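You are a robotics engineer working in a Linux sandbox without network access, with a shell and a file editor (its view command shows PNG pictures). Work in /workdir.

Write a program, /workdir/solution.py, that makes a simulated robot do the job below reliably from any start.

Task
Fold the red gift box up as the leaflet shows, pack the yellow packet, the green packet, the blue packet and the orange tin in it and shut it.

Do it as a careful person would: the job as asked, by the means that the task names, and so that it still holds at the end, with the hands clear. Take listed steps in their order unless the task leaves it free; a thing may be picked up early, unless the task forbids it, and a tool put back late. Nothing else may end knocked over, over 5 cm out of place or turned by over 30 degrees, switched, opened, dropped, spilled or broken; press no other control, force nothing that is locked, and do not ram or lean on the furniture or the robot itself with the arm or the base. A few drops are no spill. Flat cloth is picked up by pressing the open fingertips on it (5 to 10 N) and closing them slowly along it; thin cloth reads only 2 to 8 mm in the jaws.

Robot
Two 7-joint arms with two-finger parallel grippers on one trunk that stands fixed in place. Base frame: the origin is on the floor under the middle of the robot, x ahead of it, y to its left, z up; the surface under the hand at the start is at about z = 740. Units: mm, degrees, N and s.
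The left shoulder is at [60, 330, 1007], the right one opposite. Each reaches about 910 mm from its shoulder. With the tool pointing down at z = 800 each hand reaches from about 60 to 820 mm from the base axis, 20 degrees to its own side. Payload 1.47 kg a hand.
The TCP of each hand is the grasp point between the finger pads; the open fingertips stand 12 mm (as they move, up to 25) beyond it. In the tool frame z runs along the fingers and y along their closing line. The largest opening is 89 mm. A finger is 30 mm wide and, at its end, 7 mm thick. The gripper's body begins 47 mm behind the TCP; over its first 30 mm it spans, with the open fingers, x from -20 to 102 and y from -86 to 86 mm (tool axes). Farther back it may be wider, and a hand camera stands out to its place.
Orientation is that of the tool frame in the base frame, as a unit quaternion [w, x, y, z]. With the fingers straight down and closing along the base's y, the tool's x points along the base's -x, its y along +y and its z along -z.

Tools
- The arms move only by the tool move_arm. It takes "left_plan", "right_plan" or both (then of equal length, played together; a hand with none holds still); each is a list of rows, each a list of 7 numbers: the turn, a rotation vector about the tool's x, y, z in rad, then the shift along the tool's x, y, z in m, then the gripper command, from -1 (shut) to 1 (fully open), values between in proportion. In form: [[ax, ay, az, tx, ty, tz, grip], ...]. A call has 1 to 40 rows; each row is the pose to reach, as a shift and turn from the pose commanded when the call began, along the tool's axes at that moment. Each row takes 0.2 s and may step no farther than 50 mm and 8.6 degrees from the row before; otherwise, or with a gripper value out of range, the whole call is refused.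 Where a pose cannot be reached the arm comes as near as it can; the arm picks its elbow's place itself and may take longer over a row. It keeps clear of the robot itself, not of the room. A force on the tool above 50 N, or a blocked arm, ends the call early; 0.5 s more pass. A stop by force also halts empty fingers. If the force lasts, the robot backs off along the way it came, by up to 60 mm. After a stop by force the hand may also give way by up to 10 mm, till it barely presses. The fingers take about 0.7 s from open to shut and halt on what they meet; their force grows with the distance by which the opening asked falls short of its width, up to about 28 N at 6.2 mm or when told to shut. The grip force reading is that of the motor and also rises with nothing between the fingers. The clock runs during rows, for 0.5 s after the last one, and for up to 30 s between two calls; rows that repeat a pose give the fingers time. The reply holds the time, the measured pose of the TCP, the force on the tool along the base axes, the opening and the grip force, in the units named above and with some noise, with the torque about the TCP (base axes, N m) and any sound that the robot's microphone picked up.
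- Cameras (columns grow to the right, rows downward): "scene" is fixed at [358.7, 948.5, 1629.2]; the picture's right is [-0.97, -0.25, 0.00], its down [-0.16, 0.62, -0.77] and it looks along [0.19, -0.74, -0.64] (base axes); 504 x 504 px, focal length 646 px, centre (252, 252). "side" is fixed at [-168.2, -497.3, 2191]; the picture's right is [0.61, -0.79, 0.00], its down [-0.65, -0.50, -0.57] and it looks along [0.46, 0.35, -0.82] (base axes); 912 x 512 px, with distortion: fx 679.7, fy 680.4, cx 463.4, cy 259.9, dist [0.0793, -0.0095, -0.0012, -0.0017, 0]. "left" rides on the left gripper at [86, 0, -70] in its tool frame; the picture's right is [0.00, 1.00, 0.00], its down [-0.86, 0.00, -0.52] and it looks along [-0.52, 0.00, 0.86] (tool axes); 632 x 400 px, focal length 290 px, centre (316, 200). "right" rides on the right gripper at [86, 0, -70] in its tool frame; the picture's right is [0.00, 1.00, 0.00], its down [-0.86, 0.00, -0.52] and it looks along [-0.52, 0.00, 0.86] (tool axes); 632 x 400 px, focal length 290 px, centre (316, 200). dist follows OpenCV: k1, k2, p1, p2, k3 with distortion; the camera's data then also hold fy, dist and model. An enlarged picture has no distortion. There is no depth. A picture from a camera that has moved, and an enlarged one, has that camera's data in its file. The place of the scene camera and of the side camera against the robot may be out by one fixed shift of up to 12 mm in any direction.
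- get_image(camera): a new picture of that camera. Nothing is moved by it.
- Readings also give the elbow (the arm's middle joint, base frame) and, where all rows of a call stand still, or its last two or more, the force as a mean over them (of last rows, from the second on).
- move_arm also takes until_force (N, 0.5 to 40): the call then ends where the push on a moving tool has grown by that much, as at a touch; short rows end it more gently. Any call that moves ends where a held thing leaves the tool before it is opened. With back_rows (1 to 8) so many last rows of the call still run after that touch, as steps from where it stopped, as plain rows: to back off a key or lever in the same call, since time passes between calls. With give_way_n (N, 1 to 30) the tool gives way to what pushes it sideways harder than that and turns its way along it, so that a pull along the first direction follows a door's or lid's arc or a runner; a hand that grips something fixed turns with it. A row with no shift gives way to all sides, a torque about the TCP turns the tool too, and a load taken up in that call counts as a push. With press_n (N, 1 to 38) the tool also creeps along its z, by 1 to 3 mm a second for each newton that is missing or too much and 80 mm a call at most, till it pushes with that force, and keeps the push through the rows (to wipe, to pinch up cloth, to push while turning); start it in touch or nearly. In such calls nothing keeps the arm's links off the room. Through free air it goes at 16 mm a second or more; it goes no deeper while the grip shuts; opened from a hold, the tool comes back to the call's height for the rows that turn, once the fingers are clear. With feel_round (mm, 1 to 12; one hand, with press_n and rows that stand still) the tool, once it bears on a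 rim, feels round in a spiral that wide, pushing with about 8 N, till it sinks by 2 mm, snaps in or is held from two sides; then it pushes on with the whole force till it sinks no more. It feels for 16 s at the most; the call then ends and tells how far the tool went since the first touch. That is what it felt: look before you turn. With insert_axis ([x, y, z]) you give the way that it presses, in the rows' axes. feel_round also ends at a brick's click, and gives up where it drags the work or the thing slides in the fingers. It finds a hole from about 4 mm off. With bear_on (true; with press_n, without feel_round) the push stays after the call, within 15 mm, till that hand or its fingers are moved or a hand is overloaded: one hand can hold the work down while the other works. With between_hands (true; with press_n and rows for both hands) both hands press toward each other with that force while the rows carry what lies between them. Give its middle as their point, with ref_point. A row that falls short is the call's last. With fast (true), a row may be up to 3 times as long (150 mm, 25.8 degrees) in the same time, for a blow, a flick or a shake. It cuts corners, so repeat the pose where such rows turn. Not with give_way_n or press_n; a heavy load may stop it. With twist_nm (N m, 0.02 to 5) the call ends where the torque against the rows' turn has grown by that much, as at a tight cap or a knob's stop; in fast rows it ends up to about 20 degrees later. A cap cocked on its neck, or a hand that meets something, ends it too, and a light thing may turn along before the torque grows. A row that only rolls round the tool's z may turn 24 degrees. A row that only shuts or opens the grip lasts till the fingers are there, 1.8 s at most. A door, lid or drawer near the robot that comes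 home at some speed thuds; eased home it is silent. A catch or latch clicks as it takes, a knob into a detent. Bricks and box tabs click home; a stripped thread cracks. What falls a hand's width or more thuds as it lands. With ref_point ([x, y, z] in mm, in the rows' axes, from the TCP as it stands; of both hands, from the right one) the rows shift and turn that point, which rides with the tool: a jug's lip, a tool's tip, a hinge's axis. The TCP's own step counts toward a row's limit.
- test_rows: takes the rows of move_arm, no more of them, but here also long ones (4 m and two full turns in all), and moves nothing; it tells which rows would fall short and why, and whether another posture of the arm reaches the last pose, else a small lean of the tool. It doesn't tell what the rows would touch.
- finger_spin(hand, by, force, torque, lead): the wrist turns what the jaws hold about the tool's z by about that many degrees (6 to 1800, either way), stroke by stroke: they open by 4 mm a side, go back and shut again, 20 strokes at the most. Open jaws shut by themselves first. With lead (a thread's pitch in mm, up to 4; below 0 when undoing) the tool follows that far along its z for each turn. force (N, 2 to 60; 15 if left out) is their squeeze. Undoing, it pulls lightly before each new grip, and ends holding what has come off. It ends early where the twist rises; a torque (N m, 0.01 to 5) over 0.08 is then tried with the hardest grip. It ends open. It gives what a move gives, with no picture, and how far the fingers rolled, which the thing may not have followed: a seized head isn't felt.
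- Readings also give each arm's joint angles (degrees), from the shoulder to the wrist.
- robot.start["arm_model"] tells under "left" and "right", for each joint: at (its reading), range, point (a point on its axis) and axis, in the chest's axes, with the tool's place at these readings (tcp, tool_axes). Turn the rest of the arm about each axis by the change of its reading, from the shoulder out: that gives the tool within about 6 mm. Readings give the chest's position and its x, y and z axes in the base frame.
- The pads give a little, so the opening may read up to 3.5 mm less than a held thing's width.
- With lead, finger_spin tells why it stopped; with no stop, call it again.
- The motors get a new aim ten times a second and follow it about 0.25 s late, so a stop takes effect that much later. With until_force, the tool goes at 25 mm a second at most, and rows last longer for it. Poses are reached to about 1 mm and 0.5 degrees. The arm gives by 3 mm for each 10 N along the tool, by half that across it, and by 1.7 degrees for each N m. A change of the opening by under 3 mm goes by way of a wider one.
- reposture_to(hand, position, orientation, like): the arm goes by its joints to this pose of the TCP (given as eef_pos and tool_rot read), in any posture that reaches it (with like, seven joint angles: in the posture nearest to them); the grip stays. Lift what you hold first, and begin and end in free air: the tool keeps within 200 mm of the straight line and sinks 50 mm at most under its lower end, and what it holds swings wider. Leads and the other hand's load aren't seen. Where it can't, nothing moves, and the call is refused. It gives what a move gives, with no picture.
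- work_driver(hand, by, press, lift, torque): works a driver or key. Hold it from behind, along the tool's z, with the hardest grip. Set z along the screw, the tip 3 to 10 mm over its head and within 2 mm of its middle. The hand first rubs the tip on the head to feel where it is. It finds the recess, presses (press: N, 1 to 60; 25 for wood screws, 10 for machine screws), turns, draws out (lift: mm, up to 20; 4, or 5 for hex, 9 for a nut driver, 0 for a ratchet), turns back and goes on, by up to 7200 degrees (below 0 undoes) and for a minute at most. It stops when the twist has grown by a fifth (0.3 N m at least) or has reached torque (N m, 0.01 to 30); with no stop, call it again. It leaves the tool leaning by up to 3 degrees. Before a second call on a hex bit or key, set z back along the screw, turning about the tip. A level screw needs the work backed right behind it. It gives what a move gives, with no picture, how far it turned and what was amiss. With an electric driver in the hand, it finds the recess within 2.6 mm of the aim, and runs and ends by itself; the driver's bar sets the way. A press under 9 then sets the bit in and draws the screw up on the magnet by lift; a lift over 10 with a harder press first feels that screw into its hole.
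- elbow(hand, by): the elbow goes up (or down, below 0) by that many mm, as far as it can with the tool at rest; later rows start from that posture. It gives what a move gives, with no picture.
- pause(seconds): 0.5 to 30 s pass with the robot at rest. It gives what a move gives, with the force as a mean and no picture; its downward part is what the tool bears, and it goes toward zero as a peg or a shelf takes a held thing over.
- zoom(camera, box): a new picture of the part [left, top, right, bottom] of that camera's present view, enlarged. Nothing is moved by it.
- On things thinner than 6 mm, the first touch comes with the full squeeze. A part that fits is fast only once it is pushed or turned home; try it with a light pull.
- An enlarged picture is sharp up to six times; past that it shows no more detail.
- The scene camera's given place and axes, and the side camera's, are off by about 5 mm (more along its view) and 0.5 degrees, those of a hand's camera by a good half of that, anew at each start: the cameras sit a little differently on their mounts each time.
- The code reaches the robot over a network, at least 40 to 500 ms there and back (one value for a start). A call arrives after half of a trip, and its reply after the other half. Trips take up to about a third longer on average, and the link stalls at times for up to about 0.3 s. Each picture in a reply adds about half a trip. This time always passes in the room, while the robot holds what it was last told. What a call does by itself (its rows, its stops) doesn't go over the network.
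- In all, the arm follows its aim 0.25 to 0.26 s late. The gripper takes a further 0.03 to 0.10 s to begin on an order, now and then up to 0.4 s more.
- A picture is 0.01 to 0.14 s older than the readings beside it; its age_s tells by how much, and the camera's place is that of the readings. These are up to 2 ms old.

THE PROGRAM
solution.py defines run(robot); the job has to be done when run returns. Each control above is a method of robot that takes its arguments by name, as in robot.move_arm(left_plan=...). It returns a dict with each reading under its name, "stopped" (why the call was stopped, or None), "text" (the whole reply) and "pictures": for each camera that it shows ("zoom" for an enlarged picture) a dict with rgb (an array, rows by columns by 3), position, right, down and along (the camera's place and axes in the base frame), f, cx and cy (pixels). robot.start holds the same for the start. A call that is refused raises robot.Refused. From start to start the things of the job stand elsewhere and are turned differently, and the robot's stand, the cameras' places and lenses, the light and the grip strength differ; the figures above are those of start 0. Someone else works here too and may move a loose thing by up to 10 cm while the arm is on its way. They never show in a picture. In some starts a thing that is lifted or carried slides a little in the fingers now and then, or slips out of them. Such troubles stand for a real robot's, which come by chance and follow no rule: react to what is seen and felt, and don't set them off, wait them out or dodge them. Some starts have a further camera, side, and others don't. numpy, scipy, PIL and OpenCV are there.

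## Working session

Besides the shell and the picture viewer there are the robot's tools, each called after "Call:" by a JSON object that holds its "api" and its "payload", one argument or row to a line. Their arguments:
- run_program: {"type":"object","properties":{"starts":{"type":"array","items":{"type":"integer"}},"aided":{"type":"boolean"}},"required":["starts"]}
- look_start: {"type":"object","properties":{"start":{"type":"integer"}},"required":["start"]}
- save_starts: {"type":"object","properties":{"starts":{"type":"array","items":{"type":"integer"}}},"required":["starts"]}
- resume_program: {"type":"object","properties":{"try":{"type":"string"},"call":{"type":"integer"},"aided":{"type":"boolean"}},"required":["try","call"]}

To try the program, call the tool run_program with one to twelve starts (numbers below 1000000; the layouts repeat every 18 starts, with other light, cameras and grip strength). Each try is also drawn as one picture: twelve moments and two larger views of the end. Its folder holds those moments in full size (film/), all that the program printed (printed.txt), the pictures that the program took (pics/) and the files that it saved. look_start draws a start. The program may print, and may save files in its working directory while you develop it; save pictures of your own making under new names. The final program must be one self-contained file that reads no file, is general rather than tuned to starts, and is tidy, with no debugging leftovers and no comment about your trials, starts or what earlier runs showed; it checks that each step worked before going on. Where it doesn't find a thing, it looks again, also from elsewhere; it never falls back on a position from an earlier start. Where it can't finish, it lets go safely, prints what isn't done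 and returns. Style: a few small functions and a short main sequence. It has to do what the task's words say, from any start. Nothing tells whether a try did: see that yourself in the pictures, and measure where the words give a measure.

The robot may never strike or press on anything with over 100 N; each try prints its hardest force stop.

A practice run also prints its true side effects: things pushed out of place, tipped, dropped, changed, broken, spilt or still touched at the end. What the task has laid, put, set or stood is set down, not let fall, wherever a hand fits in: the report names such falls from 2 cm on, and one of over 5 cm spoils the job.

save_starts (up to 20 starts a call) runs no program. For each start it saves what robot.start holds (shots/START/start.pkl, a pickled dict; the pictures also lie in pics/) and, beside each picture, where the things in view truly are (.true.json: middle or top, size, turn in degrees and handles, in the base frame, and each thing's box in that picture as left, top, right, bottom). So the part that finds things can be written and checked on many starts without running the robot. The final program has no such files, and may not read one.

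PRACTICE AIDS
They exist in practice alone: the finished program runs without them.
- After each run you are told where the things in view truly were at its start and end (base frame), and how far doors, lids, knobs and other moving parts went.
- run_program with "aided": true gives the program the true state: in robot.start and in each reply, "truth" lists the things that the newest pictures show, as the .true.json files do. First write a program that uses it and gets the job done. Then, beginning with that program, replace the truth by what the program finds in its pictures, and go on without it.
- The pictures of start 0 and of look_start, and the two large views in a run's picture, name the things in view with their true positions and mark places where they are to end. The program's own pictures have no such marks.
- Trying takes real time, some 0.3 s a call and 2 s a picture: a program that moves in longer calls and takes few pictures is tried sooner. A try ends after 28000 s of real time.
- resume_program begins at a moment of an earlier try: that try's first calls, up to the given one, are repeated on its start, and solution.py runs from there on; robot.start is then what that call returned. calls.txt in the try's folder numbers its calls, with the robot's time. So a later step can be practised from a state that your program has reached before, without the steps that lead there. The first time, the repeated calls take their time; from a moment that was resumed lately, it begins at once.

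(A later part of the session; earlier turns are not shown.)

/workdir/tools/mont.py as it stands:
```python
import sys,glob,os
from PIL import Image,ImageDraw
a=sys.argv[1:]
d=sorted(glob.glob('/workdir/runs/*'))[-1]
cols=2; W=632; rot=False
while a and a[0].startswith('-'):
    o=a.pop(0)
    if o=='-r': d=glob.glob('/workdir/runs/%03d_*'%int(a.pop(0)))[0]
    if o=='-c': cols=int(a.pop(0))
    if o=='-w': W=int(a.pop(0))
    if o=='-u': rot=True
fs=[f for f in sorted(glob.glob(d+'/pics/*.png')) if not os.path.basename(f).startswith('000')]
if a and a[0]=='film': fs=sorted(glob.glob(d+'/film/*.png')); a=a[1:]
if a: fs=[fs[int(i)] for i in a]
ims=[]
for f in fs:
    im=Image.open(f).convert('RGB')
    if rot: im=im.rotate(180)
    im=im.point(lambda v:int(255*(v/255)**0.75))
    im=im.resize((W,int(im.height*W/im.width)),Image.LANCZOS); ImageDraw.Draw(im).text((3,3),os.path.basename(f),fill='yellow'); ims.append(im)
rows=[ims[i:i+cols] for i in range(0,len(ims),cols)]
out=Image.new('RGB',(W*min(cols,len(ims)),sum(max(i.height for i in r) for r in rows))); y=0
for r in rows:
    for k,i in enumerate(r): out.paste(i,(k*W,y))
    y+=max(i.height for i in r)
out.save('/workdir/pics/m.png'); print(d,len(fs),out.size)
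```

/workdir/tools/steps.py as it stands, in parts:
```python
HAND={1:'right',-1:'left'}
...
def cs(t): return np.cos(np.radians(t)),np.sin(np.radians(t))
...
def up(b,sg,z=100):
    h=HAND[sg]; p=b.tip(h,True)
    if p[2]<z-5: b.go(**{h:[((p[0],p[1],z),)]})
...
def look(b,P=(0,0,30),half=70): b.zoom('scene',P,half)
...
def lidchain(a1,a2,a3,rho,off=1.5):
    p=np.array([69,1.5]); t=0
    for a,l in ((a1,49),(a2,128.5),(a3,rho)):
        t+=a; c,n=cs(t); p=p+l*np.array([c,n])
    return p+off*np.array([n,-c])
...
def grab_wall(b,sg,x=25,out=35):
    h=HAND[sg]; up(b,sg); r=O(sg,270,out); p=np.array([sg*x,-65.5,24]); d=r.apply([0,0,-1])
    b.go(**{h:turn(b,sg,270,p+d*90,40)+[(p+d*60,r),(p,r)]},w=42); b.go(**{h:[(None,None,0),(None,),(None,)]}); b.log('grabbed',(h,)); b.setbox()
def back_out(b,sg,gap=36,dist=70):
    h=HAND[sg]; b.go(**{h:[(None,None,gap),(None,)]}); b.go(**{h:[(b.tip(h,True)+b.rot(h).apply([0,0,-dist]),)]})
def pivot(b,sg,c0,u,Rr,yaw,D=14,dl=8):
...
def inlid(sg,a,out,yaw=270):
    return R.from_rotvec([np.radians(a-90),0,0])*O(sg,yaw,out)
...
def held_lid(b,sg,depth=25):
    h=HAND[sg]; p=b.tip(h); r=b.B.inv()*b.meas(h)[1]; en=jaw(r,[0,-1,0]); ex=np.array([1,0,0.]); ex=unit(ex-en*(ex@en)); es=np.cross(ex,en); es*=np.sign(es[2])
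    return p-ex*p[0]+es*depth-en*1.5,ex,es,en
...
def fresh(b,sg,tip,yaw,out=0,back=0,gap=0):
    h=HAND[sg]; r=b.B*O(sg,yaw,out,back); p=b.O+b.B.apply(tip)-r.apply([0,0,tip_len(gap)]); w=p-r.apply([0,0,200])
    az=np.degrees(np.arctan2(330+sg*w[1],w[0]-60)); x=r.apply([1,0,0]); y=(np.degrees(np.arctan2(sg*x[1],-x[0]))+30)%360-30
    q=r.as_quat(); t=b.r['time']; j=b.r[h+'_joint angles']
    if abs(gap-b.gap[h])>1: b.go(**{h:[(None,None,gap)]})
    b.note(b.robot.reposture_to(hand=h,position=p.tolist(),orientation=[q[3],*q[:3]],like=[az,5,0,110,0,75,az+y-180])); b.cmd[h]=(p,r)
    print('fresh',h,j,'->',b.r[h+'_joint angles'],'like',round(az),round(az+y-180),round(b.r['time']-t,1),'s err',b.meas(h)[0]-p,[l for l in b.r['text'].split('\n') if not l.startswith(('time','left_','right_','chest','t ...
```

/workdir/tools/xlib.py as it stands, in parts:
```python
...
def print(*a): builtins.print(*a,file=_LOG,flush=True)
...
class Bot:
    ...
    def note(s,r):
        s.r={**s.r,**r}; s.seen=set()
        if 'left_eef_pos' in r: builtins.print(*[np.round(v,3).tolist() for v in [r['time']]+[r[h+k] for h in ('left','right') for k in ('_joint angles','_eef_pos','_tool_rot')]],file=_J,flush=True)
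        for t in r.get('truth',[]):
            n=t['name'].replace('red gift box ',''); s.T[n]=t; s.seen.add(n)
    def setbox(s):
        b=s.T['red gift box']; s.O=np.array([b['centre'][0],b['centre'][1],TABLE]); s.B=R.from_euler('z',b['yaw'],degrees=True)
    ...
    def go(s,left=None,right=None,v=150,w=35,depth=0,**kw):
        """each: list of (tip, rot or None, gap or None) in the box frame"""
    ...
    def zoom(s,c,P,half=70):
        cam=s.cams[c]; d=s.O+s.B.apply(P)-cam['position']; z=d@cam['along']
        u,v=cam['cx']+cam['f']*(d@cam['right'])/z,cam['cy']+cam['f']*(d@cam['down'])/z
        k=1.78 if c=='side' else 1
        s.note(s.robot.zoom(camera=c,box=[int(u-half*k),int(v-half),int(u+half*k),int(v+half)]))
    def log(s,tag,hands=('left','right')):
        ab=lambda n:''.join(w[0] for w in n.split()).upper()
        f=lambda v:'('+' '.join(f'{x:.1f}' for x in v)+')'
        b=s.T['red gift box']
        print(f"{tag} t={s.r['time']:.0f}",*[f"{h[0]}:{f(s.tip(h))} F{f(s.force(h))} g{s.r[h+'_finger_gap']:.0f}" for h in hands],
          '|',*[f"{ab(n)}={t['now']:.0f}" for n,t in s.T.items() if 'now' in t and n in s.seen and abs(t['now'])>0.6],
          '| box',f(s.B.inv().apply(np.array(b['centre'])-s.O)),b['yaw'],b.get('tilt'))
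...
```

```bash
cd /workdir && for f in e6 e8 e10 e15 e16; do echo "=== $f"; cat exp/$f.py; done; cat tools/mk.sh tools/lg
```

```text
=== e6
def run(robot):
    b=Bot(robot)
    park(b,1,180,85)
    hold(b,-1,-55,0,back=6); fold_side(b,1,(15,15,30)); park(b,-1,180,85)
    hold(b,1,55,0,back=6); look(b); fold_side(b,-1,(30,)); fold_ear(b,-1,-1); park(b,1,270,0)
    hold(b,-1,-62,25,out=10,back=18,n=30); look(b); fold_ear(b,1,-1); b.setbox(); lift_chain(b,1); b.setbox(); roll(b,1); park(b,1); park(b,-1); look(b); b.log('end')
=== e8
def run(robot):
    b=Bot(robot); b.log('start'); grab_front(b,1); slide(b,1,(440,150),-90); look(b); fold_ear(b,-1,1,nudge=False); let_go(b,1); park(b,1,270,0)
    hold(b,-1,-55,-15,out=15); fold_ear(b,1,1,nudge=False); park(b,-1,270,85)
    hold(b,1,55,-15,out=15); look(b,(0,100,50),110); raise_back(b,-1); b.go(left=[((-200,100,280),)]); look(b,(0,100,80),110); b.log('end')
=== e10
def run(robot):
    b=Bot(robot); b.log('start')
    def G(a1,a2,a3,gap=0,rho=14):
        y,z=lidchain(a1,a2,a3,rho,0); return ((-10,y,z),O(-1,270,0,90-a1-a2-a3),gap)
    b.go(left=[G(42,22,80),G(54,25,55)],v=100); b.log('rest')
    back_out(b,1); b.log('free'); K=b.tip('left')+b.B.inv().apply(b.meas('left')[1].apply([0,0,14])); K[0]=0; print(K)
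    grab_wing(b,1,K,79); back_out(b,-1,30,50); b.log('let go'); pinch_top(b,-1,K,79); look(b,(0,100,80),110); back_out(b,1,30,60); b.log('free'); sweep_wing(b,1); swap_top(b,1); back_out(b,-1,60,50); b.log('left off')
    b.go(left=turn(b,-1,90,(-210,60,200),0),w=42); sweep_wing(b,-1); b.go(left=[((-200,40,180),)]); back_out(b,1,60,50); b.go(right=[((180,40,220),)]); look(b,(0,100,80),110); b.log('step 8 done')
    b.setbox(); grab_wall(b,1,75,45); close_lid(b,-1); look(b,(0,0,40),80); b.log('end')
=== e15
def run(robot):
    b=Bot(robot); b.log('start'); grab_wall(b,-1); ease_flap(b,1); b.go(right=[((170,0,200),)]); back_out(b,-1); b.go(left=[((-170,0,200),)]); look(b,(0,100,80),110); b.log('eased'); b.setbox()
    close2(b,-1); b.go(left=[((-250,200,200),)],right=[((200,0,200),)]); b.note(b.robot.pause(seconds=20)); b.zoom('side',(0,0,40),60); b.log('end')
=== e16
def run(robot):
    b=Bot(robot); b.log('start')
    close2(b,-1); b.go(left=[((-250,200,200),)],right=[((200,0,200),)]); b.note(b.robot.pause(seconds=20)); b.zoom('side',(0,0,40),60); b.log('end')
#!/bin/sh
cat /workdir/tools/xlib.py /workdir/tools/steps.py "$1" > /workdir/solution.py
#!/bin/sh
d=$(ls -d /workdir/runs/* | tail -${1:-1} | head -1); echo $d; grep -v '! touch' $d/log.txt | sed 's/ [LR]BE=-1//g; s/| box (-*0.0 -*0.0 1.0)/|/; s/ \(RBE\|LBE\|RS\|LS\|RFE\|LFE\|FW\)=\(8[6-9]\|9[01]\)//g'; tail -5 $d/printed.txt; tail -1 $d/calls.txt; date +%T
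```

```bash
cd /workdir && tools/mk.sh exp/e16.py && python -c "import ast;ast.parse(open('solution.py').read())" && echo ok
```

```text
ok
```

Call:
{"api": "resume_program", "payload": {
  "try": "047_start0",
  "call": 211,
  "aided": true
}}

```text
start 0: the program ran to its end; ended at 564 s after 26 calls; force stops 0; side effects: none; picture: runs/048_start0/film.png
truly, at the start (base frame, mm): red gift box middle [554.0, 146.0, 741.0], turned -91.0 degrees; yellow packet middle [700.0, -90.0, 749.0], turned -161.0 degrees; red gift box inside top [556.0, 146.0, 743.0], turned -91.0 degrees; green packet middle [490.0, -92.0, 749.0], turned -72.0 degrees; blue packet middle [393.0, -120.0, 749.0], turned 62.0 degrees; orange tin middle [686.0, -182.0, 749.0], turned 95.0 degrees; herb basket middle [519.0, -275.0, 767.0], turned 90.0 degrees; spreader disc middle [414.0, -280.0, 748.0], turned 90.0 degrees; red gift box right front ear middle [457.0, 21.0, 741.0], turned to -0.0 degrees (shut 90.0, open 0.0); riser stem middle [634.0, -285.0, 822.0], turned 90.0 degrees; red gift box right side middle [552.0, 20.0, 741.0], turned to 0.0 degrees (shut 90.0, open 0.0); red gift box left front ear middle [461.0, 273.0, 741.0], turned to -0.0 degrees (shut 90.0, open 0.0); red gift box wall top middle [433.0, 148.0, 741.0], turned to -0.0 degrees (shut 90.0, open 0.0); red gift box front wall middle [460.0, 147.0, 741.0], turned to -0.0 degrees (shut 90.0, open 0.0); red gift box inner wall middle [405.0, 148.0, 741.0], turned to -0.0 degrees (shut 90.0, open 0.0); red tea plaque middle [384.0, -390.0, 766.0], turned -90.0 degrees
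truly, at the end (base frame, mm): red gift box middle [470.0, 195.0, 741.0], turned -102.0 degrees; yellow packet middle [700.0, -90.0, 749.0], turned -161.0 degrees; red gift box inside top [472.0, 194.0, 743.0], turned -102.0 degrees; green packet middle [490.0, -92.0, 749.0], turned -72.0 degrees; blue packet middle [393.0, -120.0, 749.0], turned 62.0 degrees; orange tin middle [686.0, -182.0, 749.0], turned 95.0 degrees; red gift box left lid wing middle [554.0, 277.0, 839.0], turned to 88.1 degrees (shut 90.0, open 0.0); red gift box right lid wing middle [514.0, 86.0, 839.0], turned to 88.1 degrees (shut 90.0, open 0.0); red dosing spoon middle [734.0, 388.0, 774.0], turned 0.0 degrees; white dosing spoon middle [734.0, 443.0, 774.0], turned 0.0 degrees; brown dosing spoon middle [734.0, 333.0, 774.0], turned 0.0 degrees; red gift box right side middle [449.0, 95.0, 766.0], turned to 89.6 degrees (shut 90.0, open 0.0); brown dosing spoon middle [734.0, 498.0, 774.0], turned 0.0 degrees; red gift box lid flap middle [518.0, 185.0, 894.0], turned to 102.4 degrees (shut 90.0, open 0.0); red gift box left back ear middle [551.0, 254.0, 766.0], turned to 86.8 degrees (shut 90.0, open 0.0); red gift box right back ear middle [520.0, 109.0, 766.0], turned to 87.8 degrees (shut 90.0, open 0.0)
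truly, parts that move: red gift box right front ear turns from 90 (shut) to 0 (open) degrees: -0 at the start, -0 to -0 on the way, -0 at the end; red gift box right side turns from 90 (shut) to 0 (open) degrees: 0 at the start, 0 to 89.6 on the way, 89.6 at the end; red gift box left front ear turns from 90 (shut) to 0 (open) degrees: -0 at the start, -0 to 89.6 on the way, 89.6 at the end; red gift box wall top turns from 90 (shut) to 0 (open) degrees: -0 at the start, -0 to 74.1 on the way, 73 at the end; red gift box front wall turns from 90 (shut) to 0 (open) degrees: -0 at the start, -0 to 90.5 on the way, 89.7 at the end; red gift box inner wall turns from 90 (shut) to 0 (open) degrees: -0 at the start, -0 to 106.3 on the way, 105.8 at the end; red gift box left lid wing turns from 90 (shut) to 0 (open) degrees: 88.2 at the start, 88.1 to 88.2 on the way, 88.1 at the end; red gift box right lid wing turns from 90 (shut) to 0 (open) degrees: 88.2 at the start, 88.1 to 88.2 on the way, 88.1 at the end
```

```bash
cd /workdir && tools/lg
```

```text
/workdir/runs/048_start0
start t=499 l:(-172.3 3.8 198.2) F(-0.3 -0.1 -0.1) g36 r:(166.8 -1.2 201.1) F(-0.2 -0.0 -0.3) g38 | LLW=88 RLW=88 WT=73 LF=85 IW=106 | -91.0 0
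fresh right [159.3, 37.6, -109.8, 153.7, -6.8, 2.1, 152.0] -> [45.3, 8.8, 17.9, 116.3, -21.0, 50.7, -103.2] like 63 -116 7.6 s err [-0.1  0.7  0.5] []
touch t=510 r:(44.7 -72.9 49.7) F(-0.6 -0.8 -0.2) g0 | LLW=88 WT=73 IW=106 BW=34 | box (-0.0 1.0 1.0) -91.0 0
ridge t=511 r:(44.0 -73.1 49.1) F(3.3 -0.7 9.9) g0 | LLW=88 WT=73 IW=106 BW=34 | box (-1.0 1.0 1.0) -91.0 0
behind t=514 l:(-50.5 205.1 125.1) F(0.3 0.1 0.2) g0 r:(43.6 -73.3 48.9) F(2.8 -2.0 10.2) g0 | LLW=88 WT=73 LF=85 IW=106 L=21 | box (-1.0 1.0 1.0) -91.0 0
148 t=520 l:(-47.6 -16.0 112.6) F(-0.1 1.4 1.4) g0 r:(43.6 -73.5 48.8) F(1.2 -1.1 9.9) g0 | LLW=88 RLW=88 WT=73 LF=85 IW=106 L=57 | box (-1.0 1.0 2.0) -91.0 0
lean 20 t=521 l:(-47.8 -15.9 112.4) F(0.5 -0.3 1.8) g0 r:(43.0 -73.0 49.4) F(4.1 -2.1 10.8) g0 | LLW=88 RLW=88 WT=73 LF=85 IW=106 L=57 | box (-1.0 1.0 1.0) -91.0 0
lean 12 t=523 l:(-47.7 -15.8 112.3) F(-0.3 -0.4 1.6) g0 r:(42.3 -71.8 51.5) F(0.6 -0.9 11.5) g0 | LLW=88 RLW=88 WT=73 LF=85 IW=106 L=57 | box (-2.0 1.0 1.0) -91.0 0
lean 3 t=524 l:(-47.7 -15.8 112.3) F(0.2 0.8 1.1) g0 r:(42.1 -72.1 52.7) F(2.9 -0.0 11.9) g0 | LLW=88 RLW=88 WT=73 LF=94 IW=106 L=57 | box (-2.0 1.0 1.0) -91.0 0
154 t=526 l:(-49.0 -23.8 100.8) F(0.6 1.4 0.6) g0 r:(42.1 -72.1 52.7) F(2.5 -0.6 11.5) g0 | LLW=88 RLW=88 WT=73 LF=100 IW=106 L=65 | box (-2.0 1.0 1.0) -91.0 0
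160 t=527 l:(-50.2 -29.2 92.1) F(-1.1 0.9 1.5) g0 r:(42.0 -72.1 52.7) F(3.4 -0.3 12.6) g0 | LLW=88 RLW=88 WT=73 LF=102 IW=106 L=70 | box (-2.0 1.0 1.0) -91.0 0
167 t=529 l:(-49.7 -32.0 80.7) F(-1.1 1.0 0.5) g0 r:(42.0 -72.1 52.7) F(1.8 -1.9 11.0) g0 | LLW=88 RLW=88 WT=73 LF=102 IW=106 L=76 | box (-2.0 1.0 1.0) -91.0 0
holder gone t=531 l:(-49.8 -31.9 80.7) F(-0.9 0.6 0.7) g0 r:(44.6 -72.6 91.2) F(-0.6 1.4 -0.1) g0 | LLW=88 RLW=88 WT=73 LF=102 IW=106 L=76 | box (-2.0 1.0 1.0) -91.0 0
174 t=533 l:(-49.9 -35.7 65.9) F(0.2 0.7 0.6) g0 r:(44.2 -72.9 91.5) F(-0.0 0.5 -0.4) g0 | LLW=88 RLW=88 WT=73 LF=102 IW=106 BW=90 L=84 | box (-3.0 -0.1 1.0) -90.0 0
180 t=534 l:(-48.9 -36.2 55.0) F(0.8 2.4 1.6) g0 r:(44.2 -72.9 91.5) F(0.4 0.4 -0.6) g0 | LLW=88 RLW=88 WT=73 LF=102 IW=106 BW=90 L=90 | box (-2.0 -1.0 1.0) -90.0 0
184 t=535 l:(-48.6 -36.1 49.2) F(0.4 -1.5 6.1) g0 r:(44.2 -73.0 91.5) F(0.7 -0.8 0.9) g0 | LLW=88 RLW=88 WT=73 LF=102 IW=106 BW=90 L=93 | box (-2.0 -1.0 1.0) -90.0 0
shut t=540 l:(-49.9 -37.2 120.9) F(0.1 0.2 0.4) g0 r:(44.2 -72.9 91.5) F(0.5 0.6 0.2) g0 | LLW=88 RLW=88 WT=73 LF=102 IW=106 L=66 | box (-3.0 -2.1 1.0) -89.0 0
end t=564 l:(-248.8 199.2 198.6) F(0.1 0.2 -0.8) g0 r:(199.8 1.5 199.6) F(0.2 0.3 -0.4) g0 | LLW=88 RLW=88 LF=102 | box (-39.6 33.3 1.0) -102.0 0
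237 564.0 s zoom
20:03:44
```

```bash
cd /workdir && ls runs/048_start0/pics; python tools/mont.py -c 3 -w 1500 2 3 4 2>&1 | tail -3
```

```text
253_zoom.json
253_zoom.png
254_scene.json
254_scene.png
255_side.json
255_side.png
263_zoom.json
263_zoom.png
271_zoom.json
271_zoom.png
281_zoom.json
281_zoom.png
/workdir/runs/048_start0 3 (4500, 1500)
```

View /workdir/pics/m.png

```text
read_image /workdir/pics/m.png failed: ret.returncode=1, ret.stderr=b'convert: the picture is 4500x1500 pixels; each side may be at most 4096\n'
```

```bash
cd /workdir && cat tools/mont.py; python tools/mont.py -c 3 -w 600 3 4 5 2>&1 | tail -3
```

```text
import sys,glob,os
from PIL import Image,ImageDraw
a=sys.argv[1:]
d=sorted(glob.glob('/workdir/runs/*'))[-1]
cols=2; W=632; rot=False
while a and a[0].startswith('-'):
    o=a.pop(0)
    if o=='-r': d=glob.glob('/workdir/runs/%03d_*'%int(a.pop(0)))[0]
    if o=='-c': cols=int(a.pop(0))
    if o=='-w': W=int(a.pop(0))
    if o=='-u': rot=True
fs=[f for f in sorted(glob.glob(d+'/pics/*.png')) if not os.path.basename(f).startswith('000')]
if a and a[0]=='film': fs=sorted(glob.glob(d+'/film/*.png')); a=a[1:]
if a: fs=[fs[int(i)] for i in a]
ims=[]
for f in fs:
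    im=Image.open(f).convert('RGB')
    if rot: im=im.rotate(180)
    im=im.point(lambda v:int(255*(v/255)**0.75))
    im=im.resize((W,int(im.height*W/im.width)),Image.LANCZOS); ImageDraw.Draw(im).text((3,3),os.path.basename(f),fill='yellow'); ims.append(im)
rows=[ims[i:i+cols] for i in range(0,len(ims),cols)]
out=Image.new('RGB',(W*min(cols,len(ims)),sum(max(i.height for i in r) for r in rows))); y=0
for r in rows:
    for k,i in enumerate(r): out.paste(i,(k*W,y))
    y+=max(i.height for i in r)
out.save('/workdir/pics/m.png'); print(d,len(fs),out.size)
/workdir/runs/048_start0 3 (1800, 600)
```

View /workdir/pics/m.png

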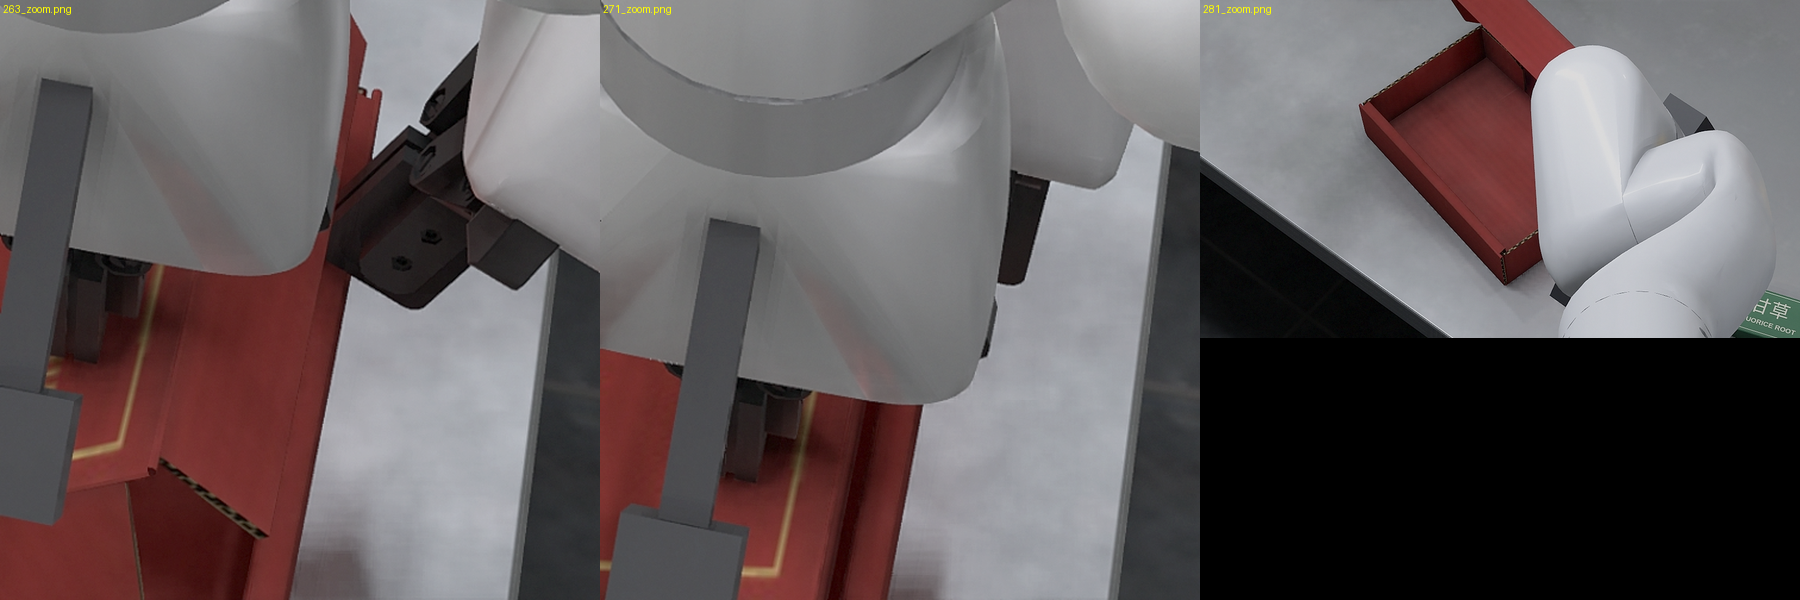

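```bash
cd /workdir; for r in 044 045 046 047; do echo == $r; grep -o '^[a-zA-Z0-9 ]* t=[0-9]*\|LF=[0-9]*' runs/${r}_start0/log.txt | tr '\n' ' ' | cut -c1-1500; echo; done; grep -n "" runs/047_start0/calls.txt | sed -n 195,213p | cut -c1-150
```

```text
== 044
start t=385 LF=106 wing 45 t=399 LF=77 wing 90 t=401 LF=74 wing 135 t=402 LF=65 wing 165 t=403 LF=55 top t=403 LF=55 wing done t=412 LF=55 straddle t=419 LF=56 both hold t=421 LF=56 left off t=424 LF=57 wing 45 t=433 LF=72 wing 90 t=435 LF=75 wing 135 t=436 LF=61 wing 165 t=437 LF=56 top t=437 LF=56 wing done t=446 LF=55 at wing t=451 LF=56 wing held t=453 LF=59 right off t=456 LF=59 over t=459 LF=63 95 t=462 LF=61 140 t=465 LF=39 rolled t=466 LF=32 dwelt t=474 LF=32 released t=477 LF=48 end t=482 LF=48 

== 045
start t=385 LF=106 125 t=387 LF=124 143 t=388 LF=130 up t=398 LF=77 rest t=403 LF=80 wing 45 t=415 LF=93 wing 90 t=417 LF=91 wing 135 t=418 LF=84 wing 165 t=419 LF=80 top t=419 LF=80 wing done t=428 LF=80 straddle t=437 LF=81 both hold t=439 LF=81 left off t=442 LF=81 wing 45 t=448 LF=81 wing 90 t=448 LF=81 wing 135 t=449 LF=81 wing 165 t=450 LF=81 top t=450 LF=81 wing done t=458 LF=81 end t=463 LF=77 

== 046
start t=385 LF=106 145 t=388 LF=144 up t=399 LF=67 rest t=406 LF=78 wing 45 t=418 LF=100 wing 90 t=420 LF=99 wing 135 t=421 LF=89 wing 158 t=422 LF=78 top t=422 LF=78 wing done t=431 LF=81 straddle t=439 LF=83 both hold t=442 LF=84 left off t=445 LF=86 wing 45 t=454 LF=95 wing 90 t=456 LF=100 wing 135 t=457 LF=99 wing 158 t=458 LF=97 top t=458 LF=97 wing done t=467 LF=96 end t=473 LF=81 

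== 047
start t=468 LF=104 grabbed t=477 straddle t=481 LF=104 pinched t=482 LF=79 eased t=483 LF=72 dwelt t=488 LF=72 released t=492 LF=84 eased t=500 LF=85 touch t=510 ridge t=511 behind t=514 LF=85 148 t=520 LF=86 lean 20 t=521 LF=86 lean 12 t=523 LF=86 lean 3 t=524 LF=86 154 t=526 LF=86 160 t=527 LF=88 167 t=529 LF=93 holder gone t=531 LF=93 174 t=532 LF=107 180 t=534 LF=106 184 t=535 LF=105 shut t=540 LF=104 end t=564 LF=104 

195:195 467.9 s zoom
196:196 468.1 s get_image
197:197 468.3 s get_image
198:198 475.2 s move_arm
199:199 477.1 s move_arm
200:200 480.7 s move_arm
201:201 482.1 s move_arm
202:202 483.3 s move_arm
203:203 487.9 s pause
204:204 489.1 s move_arm
205:205 490.7 s move_arm
206:206 492.5 s move_arm
207:207 494.5 s move_arm
208:208 496.5 s move_arm
209:209 497.7 s move_arm
210:210 500.3 s move_arm
211:211 500.4 s zoom
212:212 508.5 s move_arm
213:213 509.7 s move_arm
```

```bash
cd /workdir && cat > exp/e17.py <<'E'
def run(robot):
    b=Bot(robot); b.log('start'); sg=1; x=20
    up(b,-1); fresh(b,-1,(-100,-65,130),270,35,gap=40); grab_wall(b,-1)
    fresh(b,1,(120,40,230),270,8,-40,gap=38)
    h='right'; go=lambda p,**k:b.go(**{h:p},**k)
    def Kc(a1,a2): return np.array([sg*x,*lidchain(a1,a2,0,0,0)])
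    r=inlid(sg,140,8); d=r.apply([0,0,-1]); f=np.array([0,*cs(140)]); p=Kc(40,22)+28*np.array([0,*cs(166)])-12*f
    go([(p+d*60,r),(p,r)],w=42); b.log('straddle',())
    def G(lf,gap=0,bw=42): 
        a=bw+22+lf; return (Kc(bw,22)+16*np.array([0,*cs(a)]),inlid(sg,a,8),gap)
    go([G(76),(None,),(None,)],v=30); b.log('pinched',())
    def test(lf,t,back,bw=42):
        go([G(lf,0,bw),(None,)],v=50); b.log(f'held {lf}',())
        if t: b.note(b.robot.pause(seconds=t))
        go([(None,None,45),(None,),(None,)]); go([G(back,45),(None,)]); b.log('   free',()); b.note(b.robot.pause(seconds=5)); go([(None,)]); b.log('   later',()); go([G(back,0),(None,),(None,)])
    test(40,5,56); test(102,0,80,20); test(20,8,36); test(102,0,75,20); test(102,8,75,20)
E
tools/mk.sh exp/e17.py
```

```text
(no output)
```

Call:
{"api": "resume_program", "payload": {
  "try": "039_start0",
  "call": 195,
  "aided": true
}}

```text
start 0: the program ran to its end; ended at 584 s after 43 calls; force stops 0; side effects: gift front is still touched; gift inner is still touched; picture: runs/049_start0/film.png
truly, at the start (base frame, mm): red gift box middle [554.0, 146.0, 741.0], turned -91.0 degrees; yellow packet middle [700.0, -90.0, 749.0], turned -161.0 degrees; red gift box inside top [556.0, 146.0, 743.0], turned -91.0 degrees; green packet middle [490.0, -92.0, 749.0], turned -72.0 degrees; blue packet middle [393.0, -120.0, 749.0], turned 62.0 degrees; orange tin middle [686.0, -182.0, 749.0], turned 95.0 degrees; herb basket middle [519.0, -275.0, 767.0], turned 90.0 degrees; spreader disc middle [414.0, -280.0, 748.0], turned 90.0 degrees; red gift box right front ear middle [457.0, 21.0, 741.0], turned to -0.0 degrees (shut 90.0, open 0.0); riser stem middle [634.0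, -285.0, 822.0], turned 90.0 degrees; red gift box right side middle [552.0, 20.0, 741.0], turned to 0.0 degrees (shut 90.0, open 0.0); red gift box left front ear middle [461.0, 273.0, 741.0], turned to -0.0 degrees (shut 90.0, open 0.0); red gift box wall top middle [433.0, 148.0, 741.0], turned to -0.0 degrees (shut 90.0, open 0.0); red gift box front wall middle [460.0, 147.0, 741.0], turned to -0.0 degrees (shut 90.0, open 0.0); red gift box inner wall middle [405.0, 148.0, 741.0], turned to -0.0 degrees (shut 90.0, open 0.0); red tea plaque middle [384.0, -390.0, 766.0], turned -90.0 degrees
truly, at the end (base frame, mm): red gift box middle [439.0, 155.0, 742.0], turned -91.0 degrees; yellow packet middle [700.0, -90.0, 749.0], turned -161.0 degrees; red gift box inside top [440.0, 155.0, 743.0], turned -91.0 degrees; green packet middle [490.0, -92.0, 749.0], turned -72.0 degrees; blue packet middle [393.0, -120.0, 749.0], turned 62.0 degrees; orange tin middle [686.0, -182.0, 749.0], turned 95.0 degrees; red gift box left front ear middle [374.0, 229.0, 767.0], turned to 89.6 degrees (shut 90.0, open 0.0); red gift box wall top middle [373.0, 156.0, 792.0], turned to 73.5 degrees (shut 90.0, open 0.0); red gift box inner wall middle [376.0, 156.0, 768.0], turned to 106.7 degrees (shut 90.0, open 0.0); red gift box front wall middle [370.0, 156.0, 766.0], turned to 89.8 degrees (shut 90.0, open 0.0); red gift box lid flap middle [637.0, 151.0, 871.0], turned to 67.8 degrees (shut 90.0, open 0.0); red gift box left side middle [441.0, 257.0, 766.0], turned to 88.5 degrees (shut 90.0, open 0.0); red gift box lid middle [598.0, 152.0, 809.0], turned to 15.2 degrees (shut 90.0, open 0.0); red gift box right lid wing middle [585.0, 54.0, 824.0], turned to 88.1 degrees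 (shut 90.0, open 0.0); red gift box left back ear middle [508.0, 228.0, 767.0], turned to 86.0 degrees (shut 90.0, open 0.0); red gift box left lid wing middle [589.0, 249.0, 824.0], turned to 88.1 degrees (shut 90.0, open 0.0)
truly, parts that move: red gift box right front ear turns from 90 (shut) to 0 (open) degrees: -0 at the start, -0 to -0 on the way, -0 at the end; red gift box right side turns from 90 (shut) to 0 (open) degrees: 0 at the start, 0 to 88.6 on the way, 88.5 at the end; red gift box left front ear turns from 90 (shut) to 0 (open) degrees: -0 at the start, -0 to 89.6 on the way, 89.6 at the end; red gift box wall top turns from 90 (shut) to 0 (open) degrees: -0 at the start, -0 to 74.2 on the way, 73.5 at the end; red gift box front wall turns from 90 (shut) to 0 (open) degrees: -0 at the start, -0 to 89.8 on the way, 89.8 at the end; red gift box inner wall turns from 90 (shut) to 0 (open) degrees: -0 at the start, -0 to 106.7 on the way, 106.7 at the end; red gift box left lid wing turns from 90 (shut) to 0 (open) degrees: 88.2 at the start, 88.1 to 88.2 on the way, 88.1 at the end; red gift box right lid wing turns from 90 (shut) to 0 (open) degrees: 88.2 at the start, 88.1 to 88.2 on the way, 88.1 at the end
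```

```bash
cd /workdir && tools/lg
```

```text
/workdir/runs/049_start0
start t=468 l:(-195.6 42.8 184.2) F(-0.3 -0.1 -0.1) g0 r:(183.0 47.1 218.7) F(-0.2 -0.0 -0.4) g60 | LLW=88 RLW=88 LF=104 L=22 WT=74 | -91.0 0
fresh left [-33.8, 13.0, 10.2, 111.4, 34.2, 86.2, -120.3] -> [-15.7, -17.5, 5.3, 151.7, 41.6, 61.4, 52.4] like -10 79 6.5 s err [0.2 0.1 0.2] []
grabbed t=479 l:(-24.4 -66.4 23.1) F(-0.8 -0.4 -0.4) g10 | RLW=88 WT=74 IW=106 BW=40 | box (1.0 0.0 2.0) -91.0 0
fresh right [69.8, 17.1, -47.6, 99.5, 28.8, 76.5, 105.6] -> [7.7, -5.2, 37.9, 130.6, -47.5, 27.0, 175.4] like 51 139 3.9 s err [ 0.2  0.  -0.2] []
straddle t=487 | LLW=88 RLW=88 LF=104 L=22 WT=74 IW=106 | box (1.0 0.0 2.0) -91.0 0
pinched t=489 | LLW=88 RLW=88 LF=77 L=22 WT=74 IW=106 | box (1.0 0.0 2.0) -91.0 0
held 40 t=491 | LLW=88 RLW=88 LF=41 L=28 WT=74 IW=106 | box (0.0 -1.0 2.0) -91.0 0
   free t=501 | LLW=88 RLW=88 LF=68 L=22 WT=74 IW=106 | box (0.0 0.0 2.0) -91.0 0
   later t=507 | LLW=88 RLW=88 LF=68 L=22 WT=74 IW=106 | box (0.0 0.0 2.0) -91.0 0
held 102 t=511 | LLW=88 RLW=88 LF=107 L=14 WT=74 IW=106 | box (-0.0 1.0 3.0) -91.0 0
   free t=515 | LLW=88 RLW=88 LF=88 L=15 WT=74 IW=106 | box (0.0 0.0 2.0) -91.0 0
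   later t=521 | LLW=88 RLW=88 LF=88 L=16 WT=74 IW=106 | box (0.0 0.0 2.0) -91.0 0
held 20 t=526 | RLW=88 LF=88 L=16 WT=74 IW=106 | box (1.0 0.0 2.0) -91.0 0
   free t=538 | RLW=88 LF=88 L=16 WT=74 IW=106 | box (0.0 -1.0 2.0) -91.0 0
   later t=545 | RLW=88 LF=88 L=16 WT=74 IW=106 | box (0.0 0.0 2.0) -91.0 0
held 102 t=549 | LLW=88 RLW=88 LF=82 L=14 WT=74 IW=106 | box (0.0 0.0 2.0) -91.0 0
   free t=552 | LLW=88 RLW=88 LF=68 L=15 WT=74 IW=106 | box (0.0 -1.0 2.0) -91.0 0
   later t=559 | LLW=88 RLW=88 LF=68 L=15 WT=74 IW=106 | box (0.0 0.0 2.0) -91.0 0
held 102 t=563 | LLW=88 RLW=88 LF=68 L=15 WT=74 IW=106 | box (0.0 0.0 2.0) -91.0 0
   free t=575 | LLW=88 RLW=88 LF=68 L=15 WT=74 IW=107 | box (0.0 0.0 2.0) -91.0 0
   later t=582 | LLW=88 RLW=88 LF=68 L=15 WT=74 IW=107 | box (0.0 0.0 2.0) -91.0 0
238 583.7 s move_arm
20:10:15
```

```bash
cd /workdir && cat runs/049_start0/log.txt | cut -c1-200 | grep '!' ; ls runs/049_start0/pics | wc -l; ls runs/049_start0/film; python tools/mont.py -c 4 -w 450 film 8 9 10 11
```

```text
6
00_468s.png
01_468s.png
02_468s.png
03_496s.png
04_496s.png
05_523s.png
06_523s.png
07_551s.png
08_551s.png
09_581s.png
10_581s.png
11_584s.png
/workdir/runs/049_start0 4 (1800, 281)
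```

View /workdir/pics/m.png

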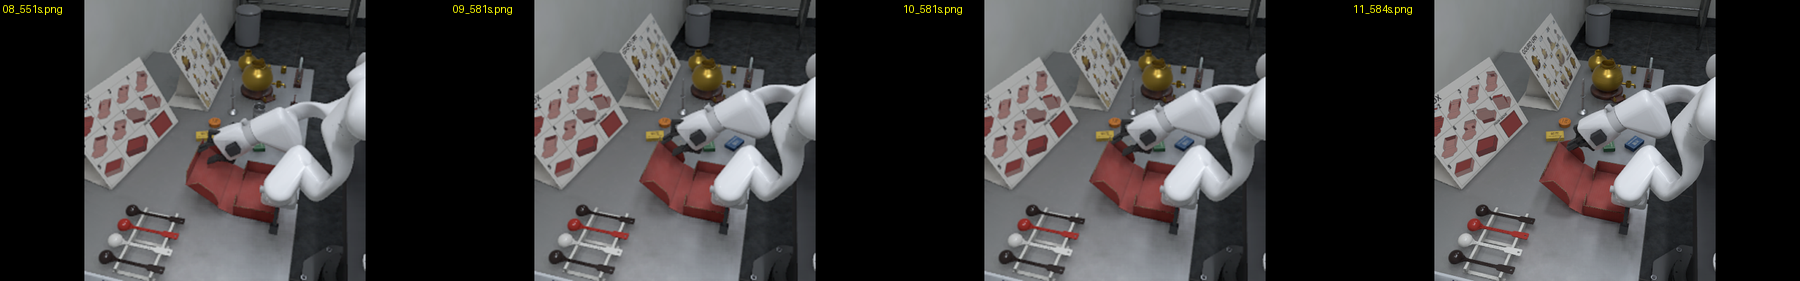

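```bash
cd /workdir
cat >> tools/steps.py <<'E'
def G(sg,x,a1,a2,a3,gap=0,rho=14,out=0):
    y,z=lidchain(a1,a2,a3,rho,0); return ((sg*x,y,z),inlid(sg,a1+a2+a3,out),gap)
def raise2(b,sg,x=10):
    h=HAND[sg]; H=(h,); go=lambda p,**k:b.go(**{h:p},**k)
    pivot(b,sg,np.array([sg*x,246.5,0]),Yv,41.5,270)
    b.setbox(); go([G(sg,x,0,0,82),(None,),(None,)],v=50); b.log('pinched',H)
    go([G(sg,x,*a) for a in ((1,8,74),(4,16,65),(12,24,52),(28,26,36),(50,24,22),(70,22,10),(90,20,0))],v=100); b.log('up')
    b.note(b.robot.pause(seconds=5))
    go([G(sg,x,*a) for a in ((70,18,0),(46,18,0))],v=100); b.log('rest')
def deep(b,sg,x,bw=46,l=18,enter=False,depth=21):
    h=HAND[sg]; H=(h,); go=lambda p,**k:b.go(**{h:p},**k); a=bw+l; K=np.array([sg*x,*lidchain(bw,l,0,0,0)]); es,en=np.array([0,*cs(a)]),np.array([0,*cs(a+90)]); r=inlid(sg,a+8,10)
    if enter: fresh(b,sg,K+es*70+en*14+[sg*12,0,0],270,10,90-a-8,46)
    else: go([(None,None,46),(None,)]); b.log('opened',H)
    go([(K+es*14+en*5,r,46),(K-es*depth+en,r,46)],v=60); b.log('straddle',H)
    go([(K-es*depth,inlid(sg,a,10),0),(None,),(None,)],v=30); b.log('deep',H)
def sweep3(b,sg,top=160,dwell=5):
    h=HAND[sg]; go=lambda p,**k:b.go(**{h:p},**k); K,ex,es,en=held_lid(b,-sg,21); K=K+en*1.5; a=np.degrees(np.arctan2(es[2],es[1])); r=inlid(sg,a,45,90)
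    print('lid',K,a,np.degrees(ex[1]))
    def P(t,w=30,k=13.5,lead=5):
        c,n=cs(t); u=sg*ex*c+en*n; m=sg*ex*n-en*c
        return (K+sg*97*ex-58*es+w*u+(k-lead)*m,r,0)
    fresh(b,sg,P(0,85,25,0)[0]+es*40,90,45,90-a)
    go([P(0,70,25,0),P(0,34,25,0)],w=42)
    for ths in ((0,15,30,45),(60,75,90),np.linspace(105,top,4)):
        go([P(t,np.interp(t,[30,90],[34,30])) for t in ths],v=50); b.log(f'wing {ths[-1]}')
    b.zoom('side',(0,100,100),70); b.log('top'); b.note(b.robot.pause(seconds=dwell))
    go([P(t,lead=0) for t in np.linspace(top-10,60,5)]+[P(60,40,40)],v=80); b.log('wing done'); go([(P(60,50,80)[0]+es*40,)])
def twist(b,sg,x=0,bw=46,l=18):
    h=HAND[sg]; H=(h,); go=lambda p,**k:b.go(**{h:p},**k); g=lambda *a,**k:G(sg,x,*a,out=8,**k)
    go([(None,None,30),(None,)]); b.log('opened',H); go([g(bw,l,8,30)],v=60); go([g(bw,l,8),(None,),(None,)]); b.log('flap',H)
    go([g(*a) for a in ((36,16,45),(26,13,85),(16,10,120),(10,8,137))],v=100); b.log('twisted'); b.zoom('side',(0,100,50),80)
    b.note(b.robot.pause(seconds=5))
    go([g(*a) for a in ((20,14,112),(38,18,90),(60,20,72))],v=100); b.log('raised'); b.note(b.robot.pause(seconds=2)); go([g(44,20,80)],v=100); back_out(b,sg,38,50); b.log('released')
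E
cat > exp/e18.py <<'E'
def run(robot):
    b=Bot(robot); b.log('start'); up(b,1); up(b,-1)
    fresh(b,-1,(-100,230,130),270,gap=85); fresh(b,1,(90,-65,120),270,35,gap=40); grab_wall(b,1)
    raise2(b,-1); deep(b,-1,0); back_out(b,1); b.log('free'); sweep3(b,1); back_out(b,-1,46,70); b.log('left off'); b.go(left=[((-200,100,220),)])
    deep(b,1,0,enter=True); sweep3(b,-1); b.setbox(); fresh(b,-1,(-100,-65,130),270,35,gap=40); grab_wall(b,-1); twist(b,1)
    b.go(right=[((170,0,200),)]); back_out(b,-1); b.go(left=[((-170,0,200),)]); look(b,(0,100,80),110); b.log('step 8 done')
E
tools/mk.sh exp/e18.py
```

```text
(no output)
```

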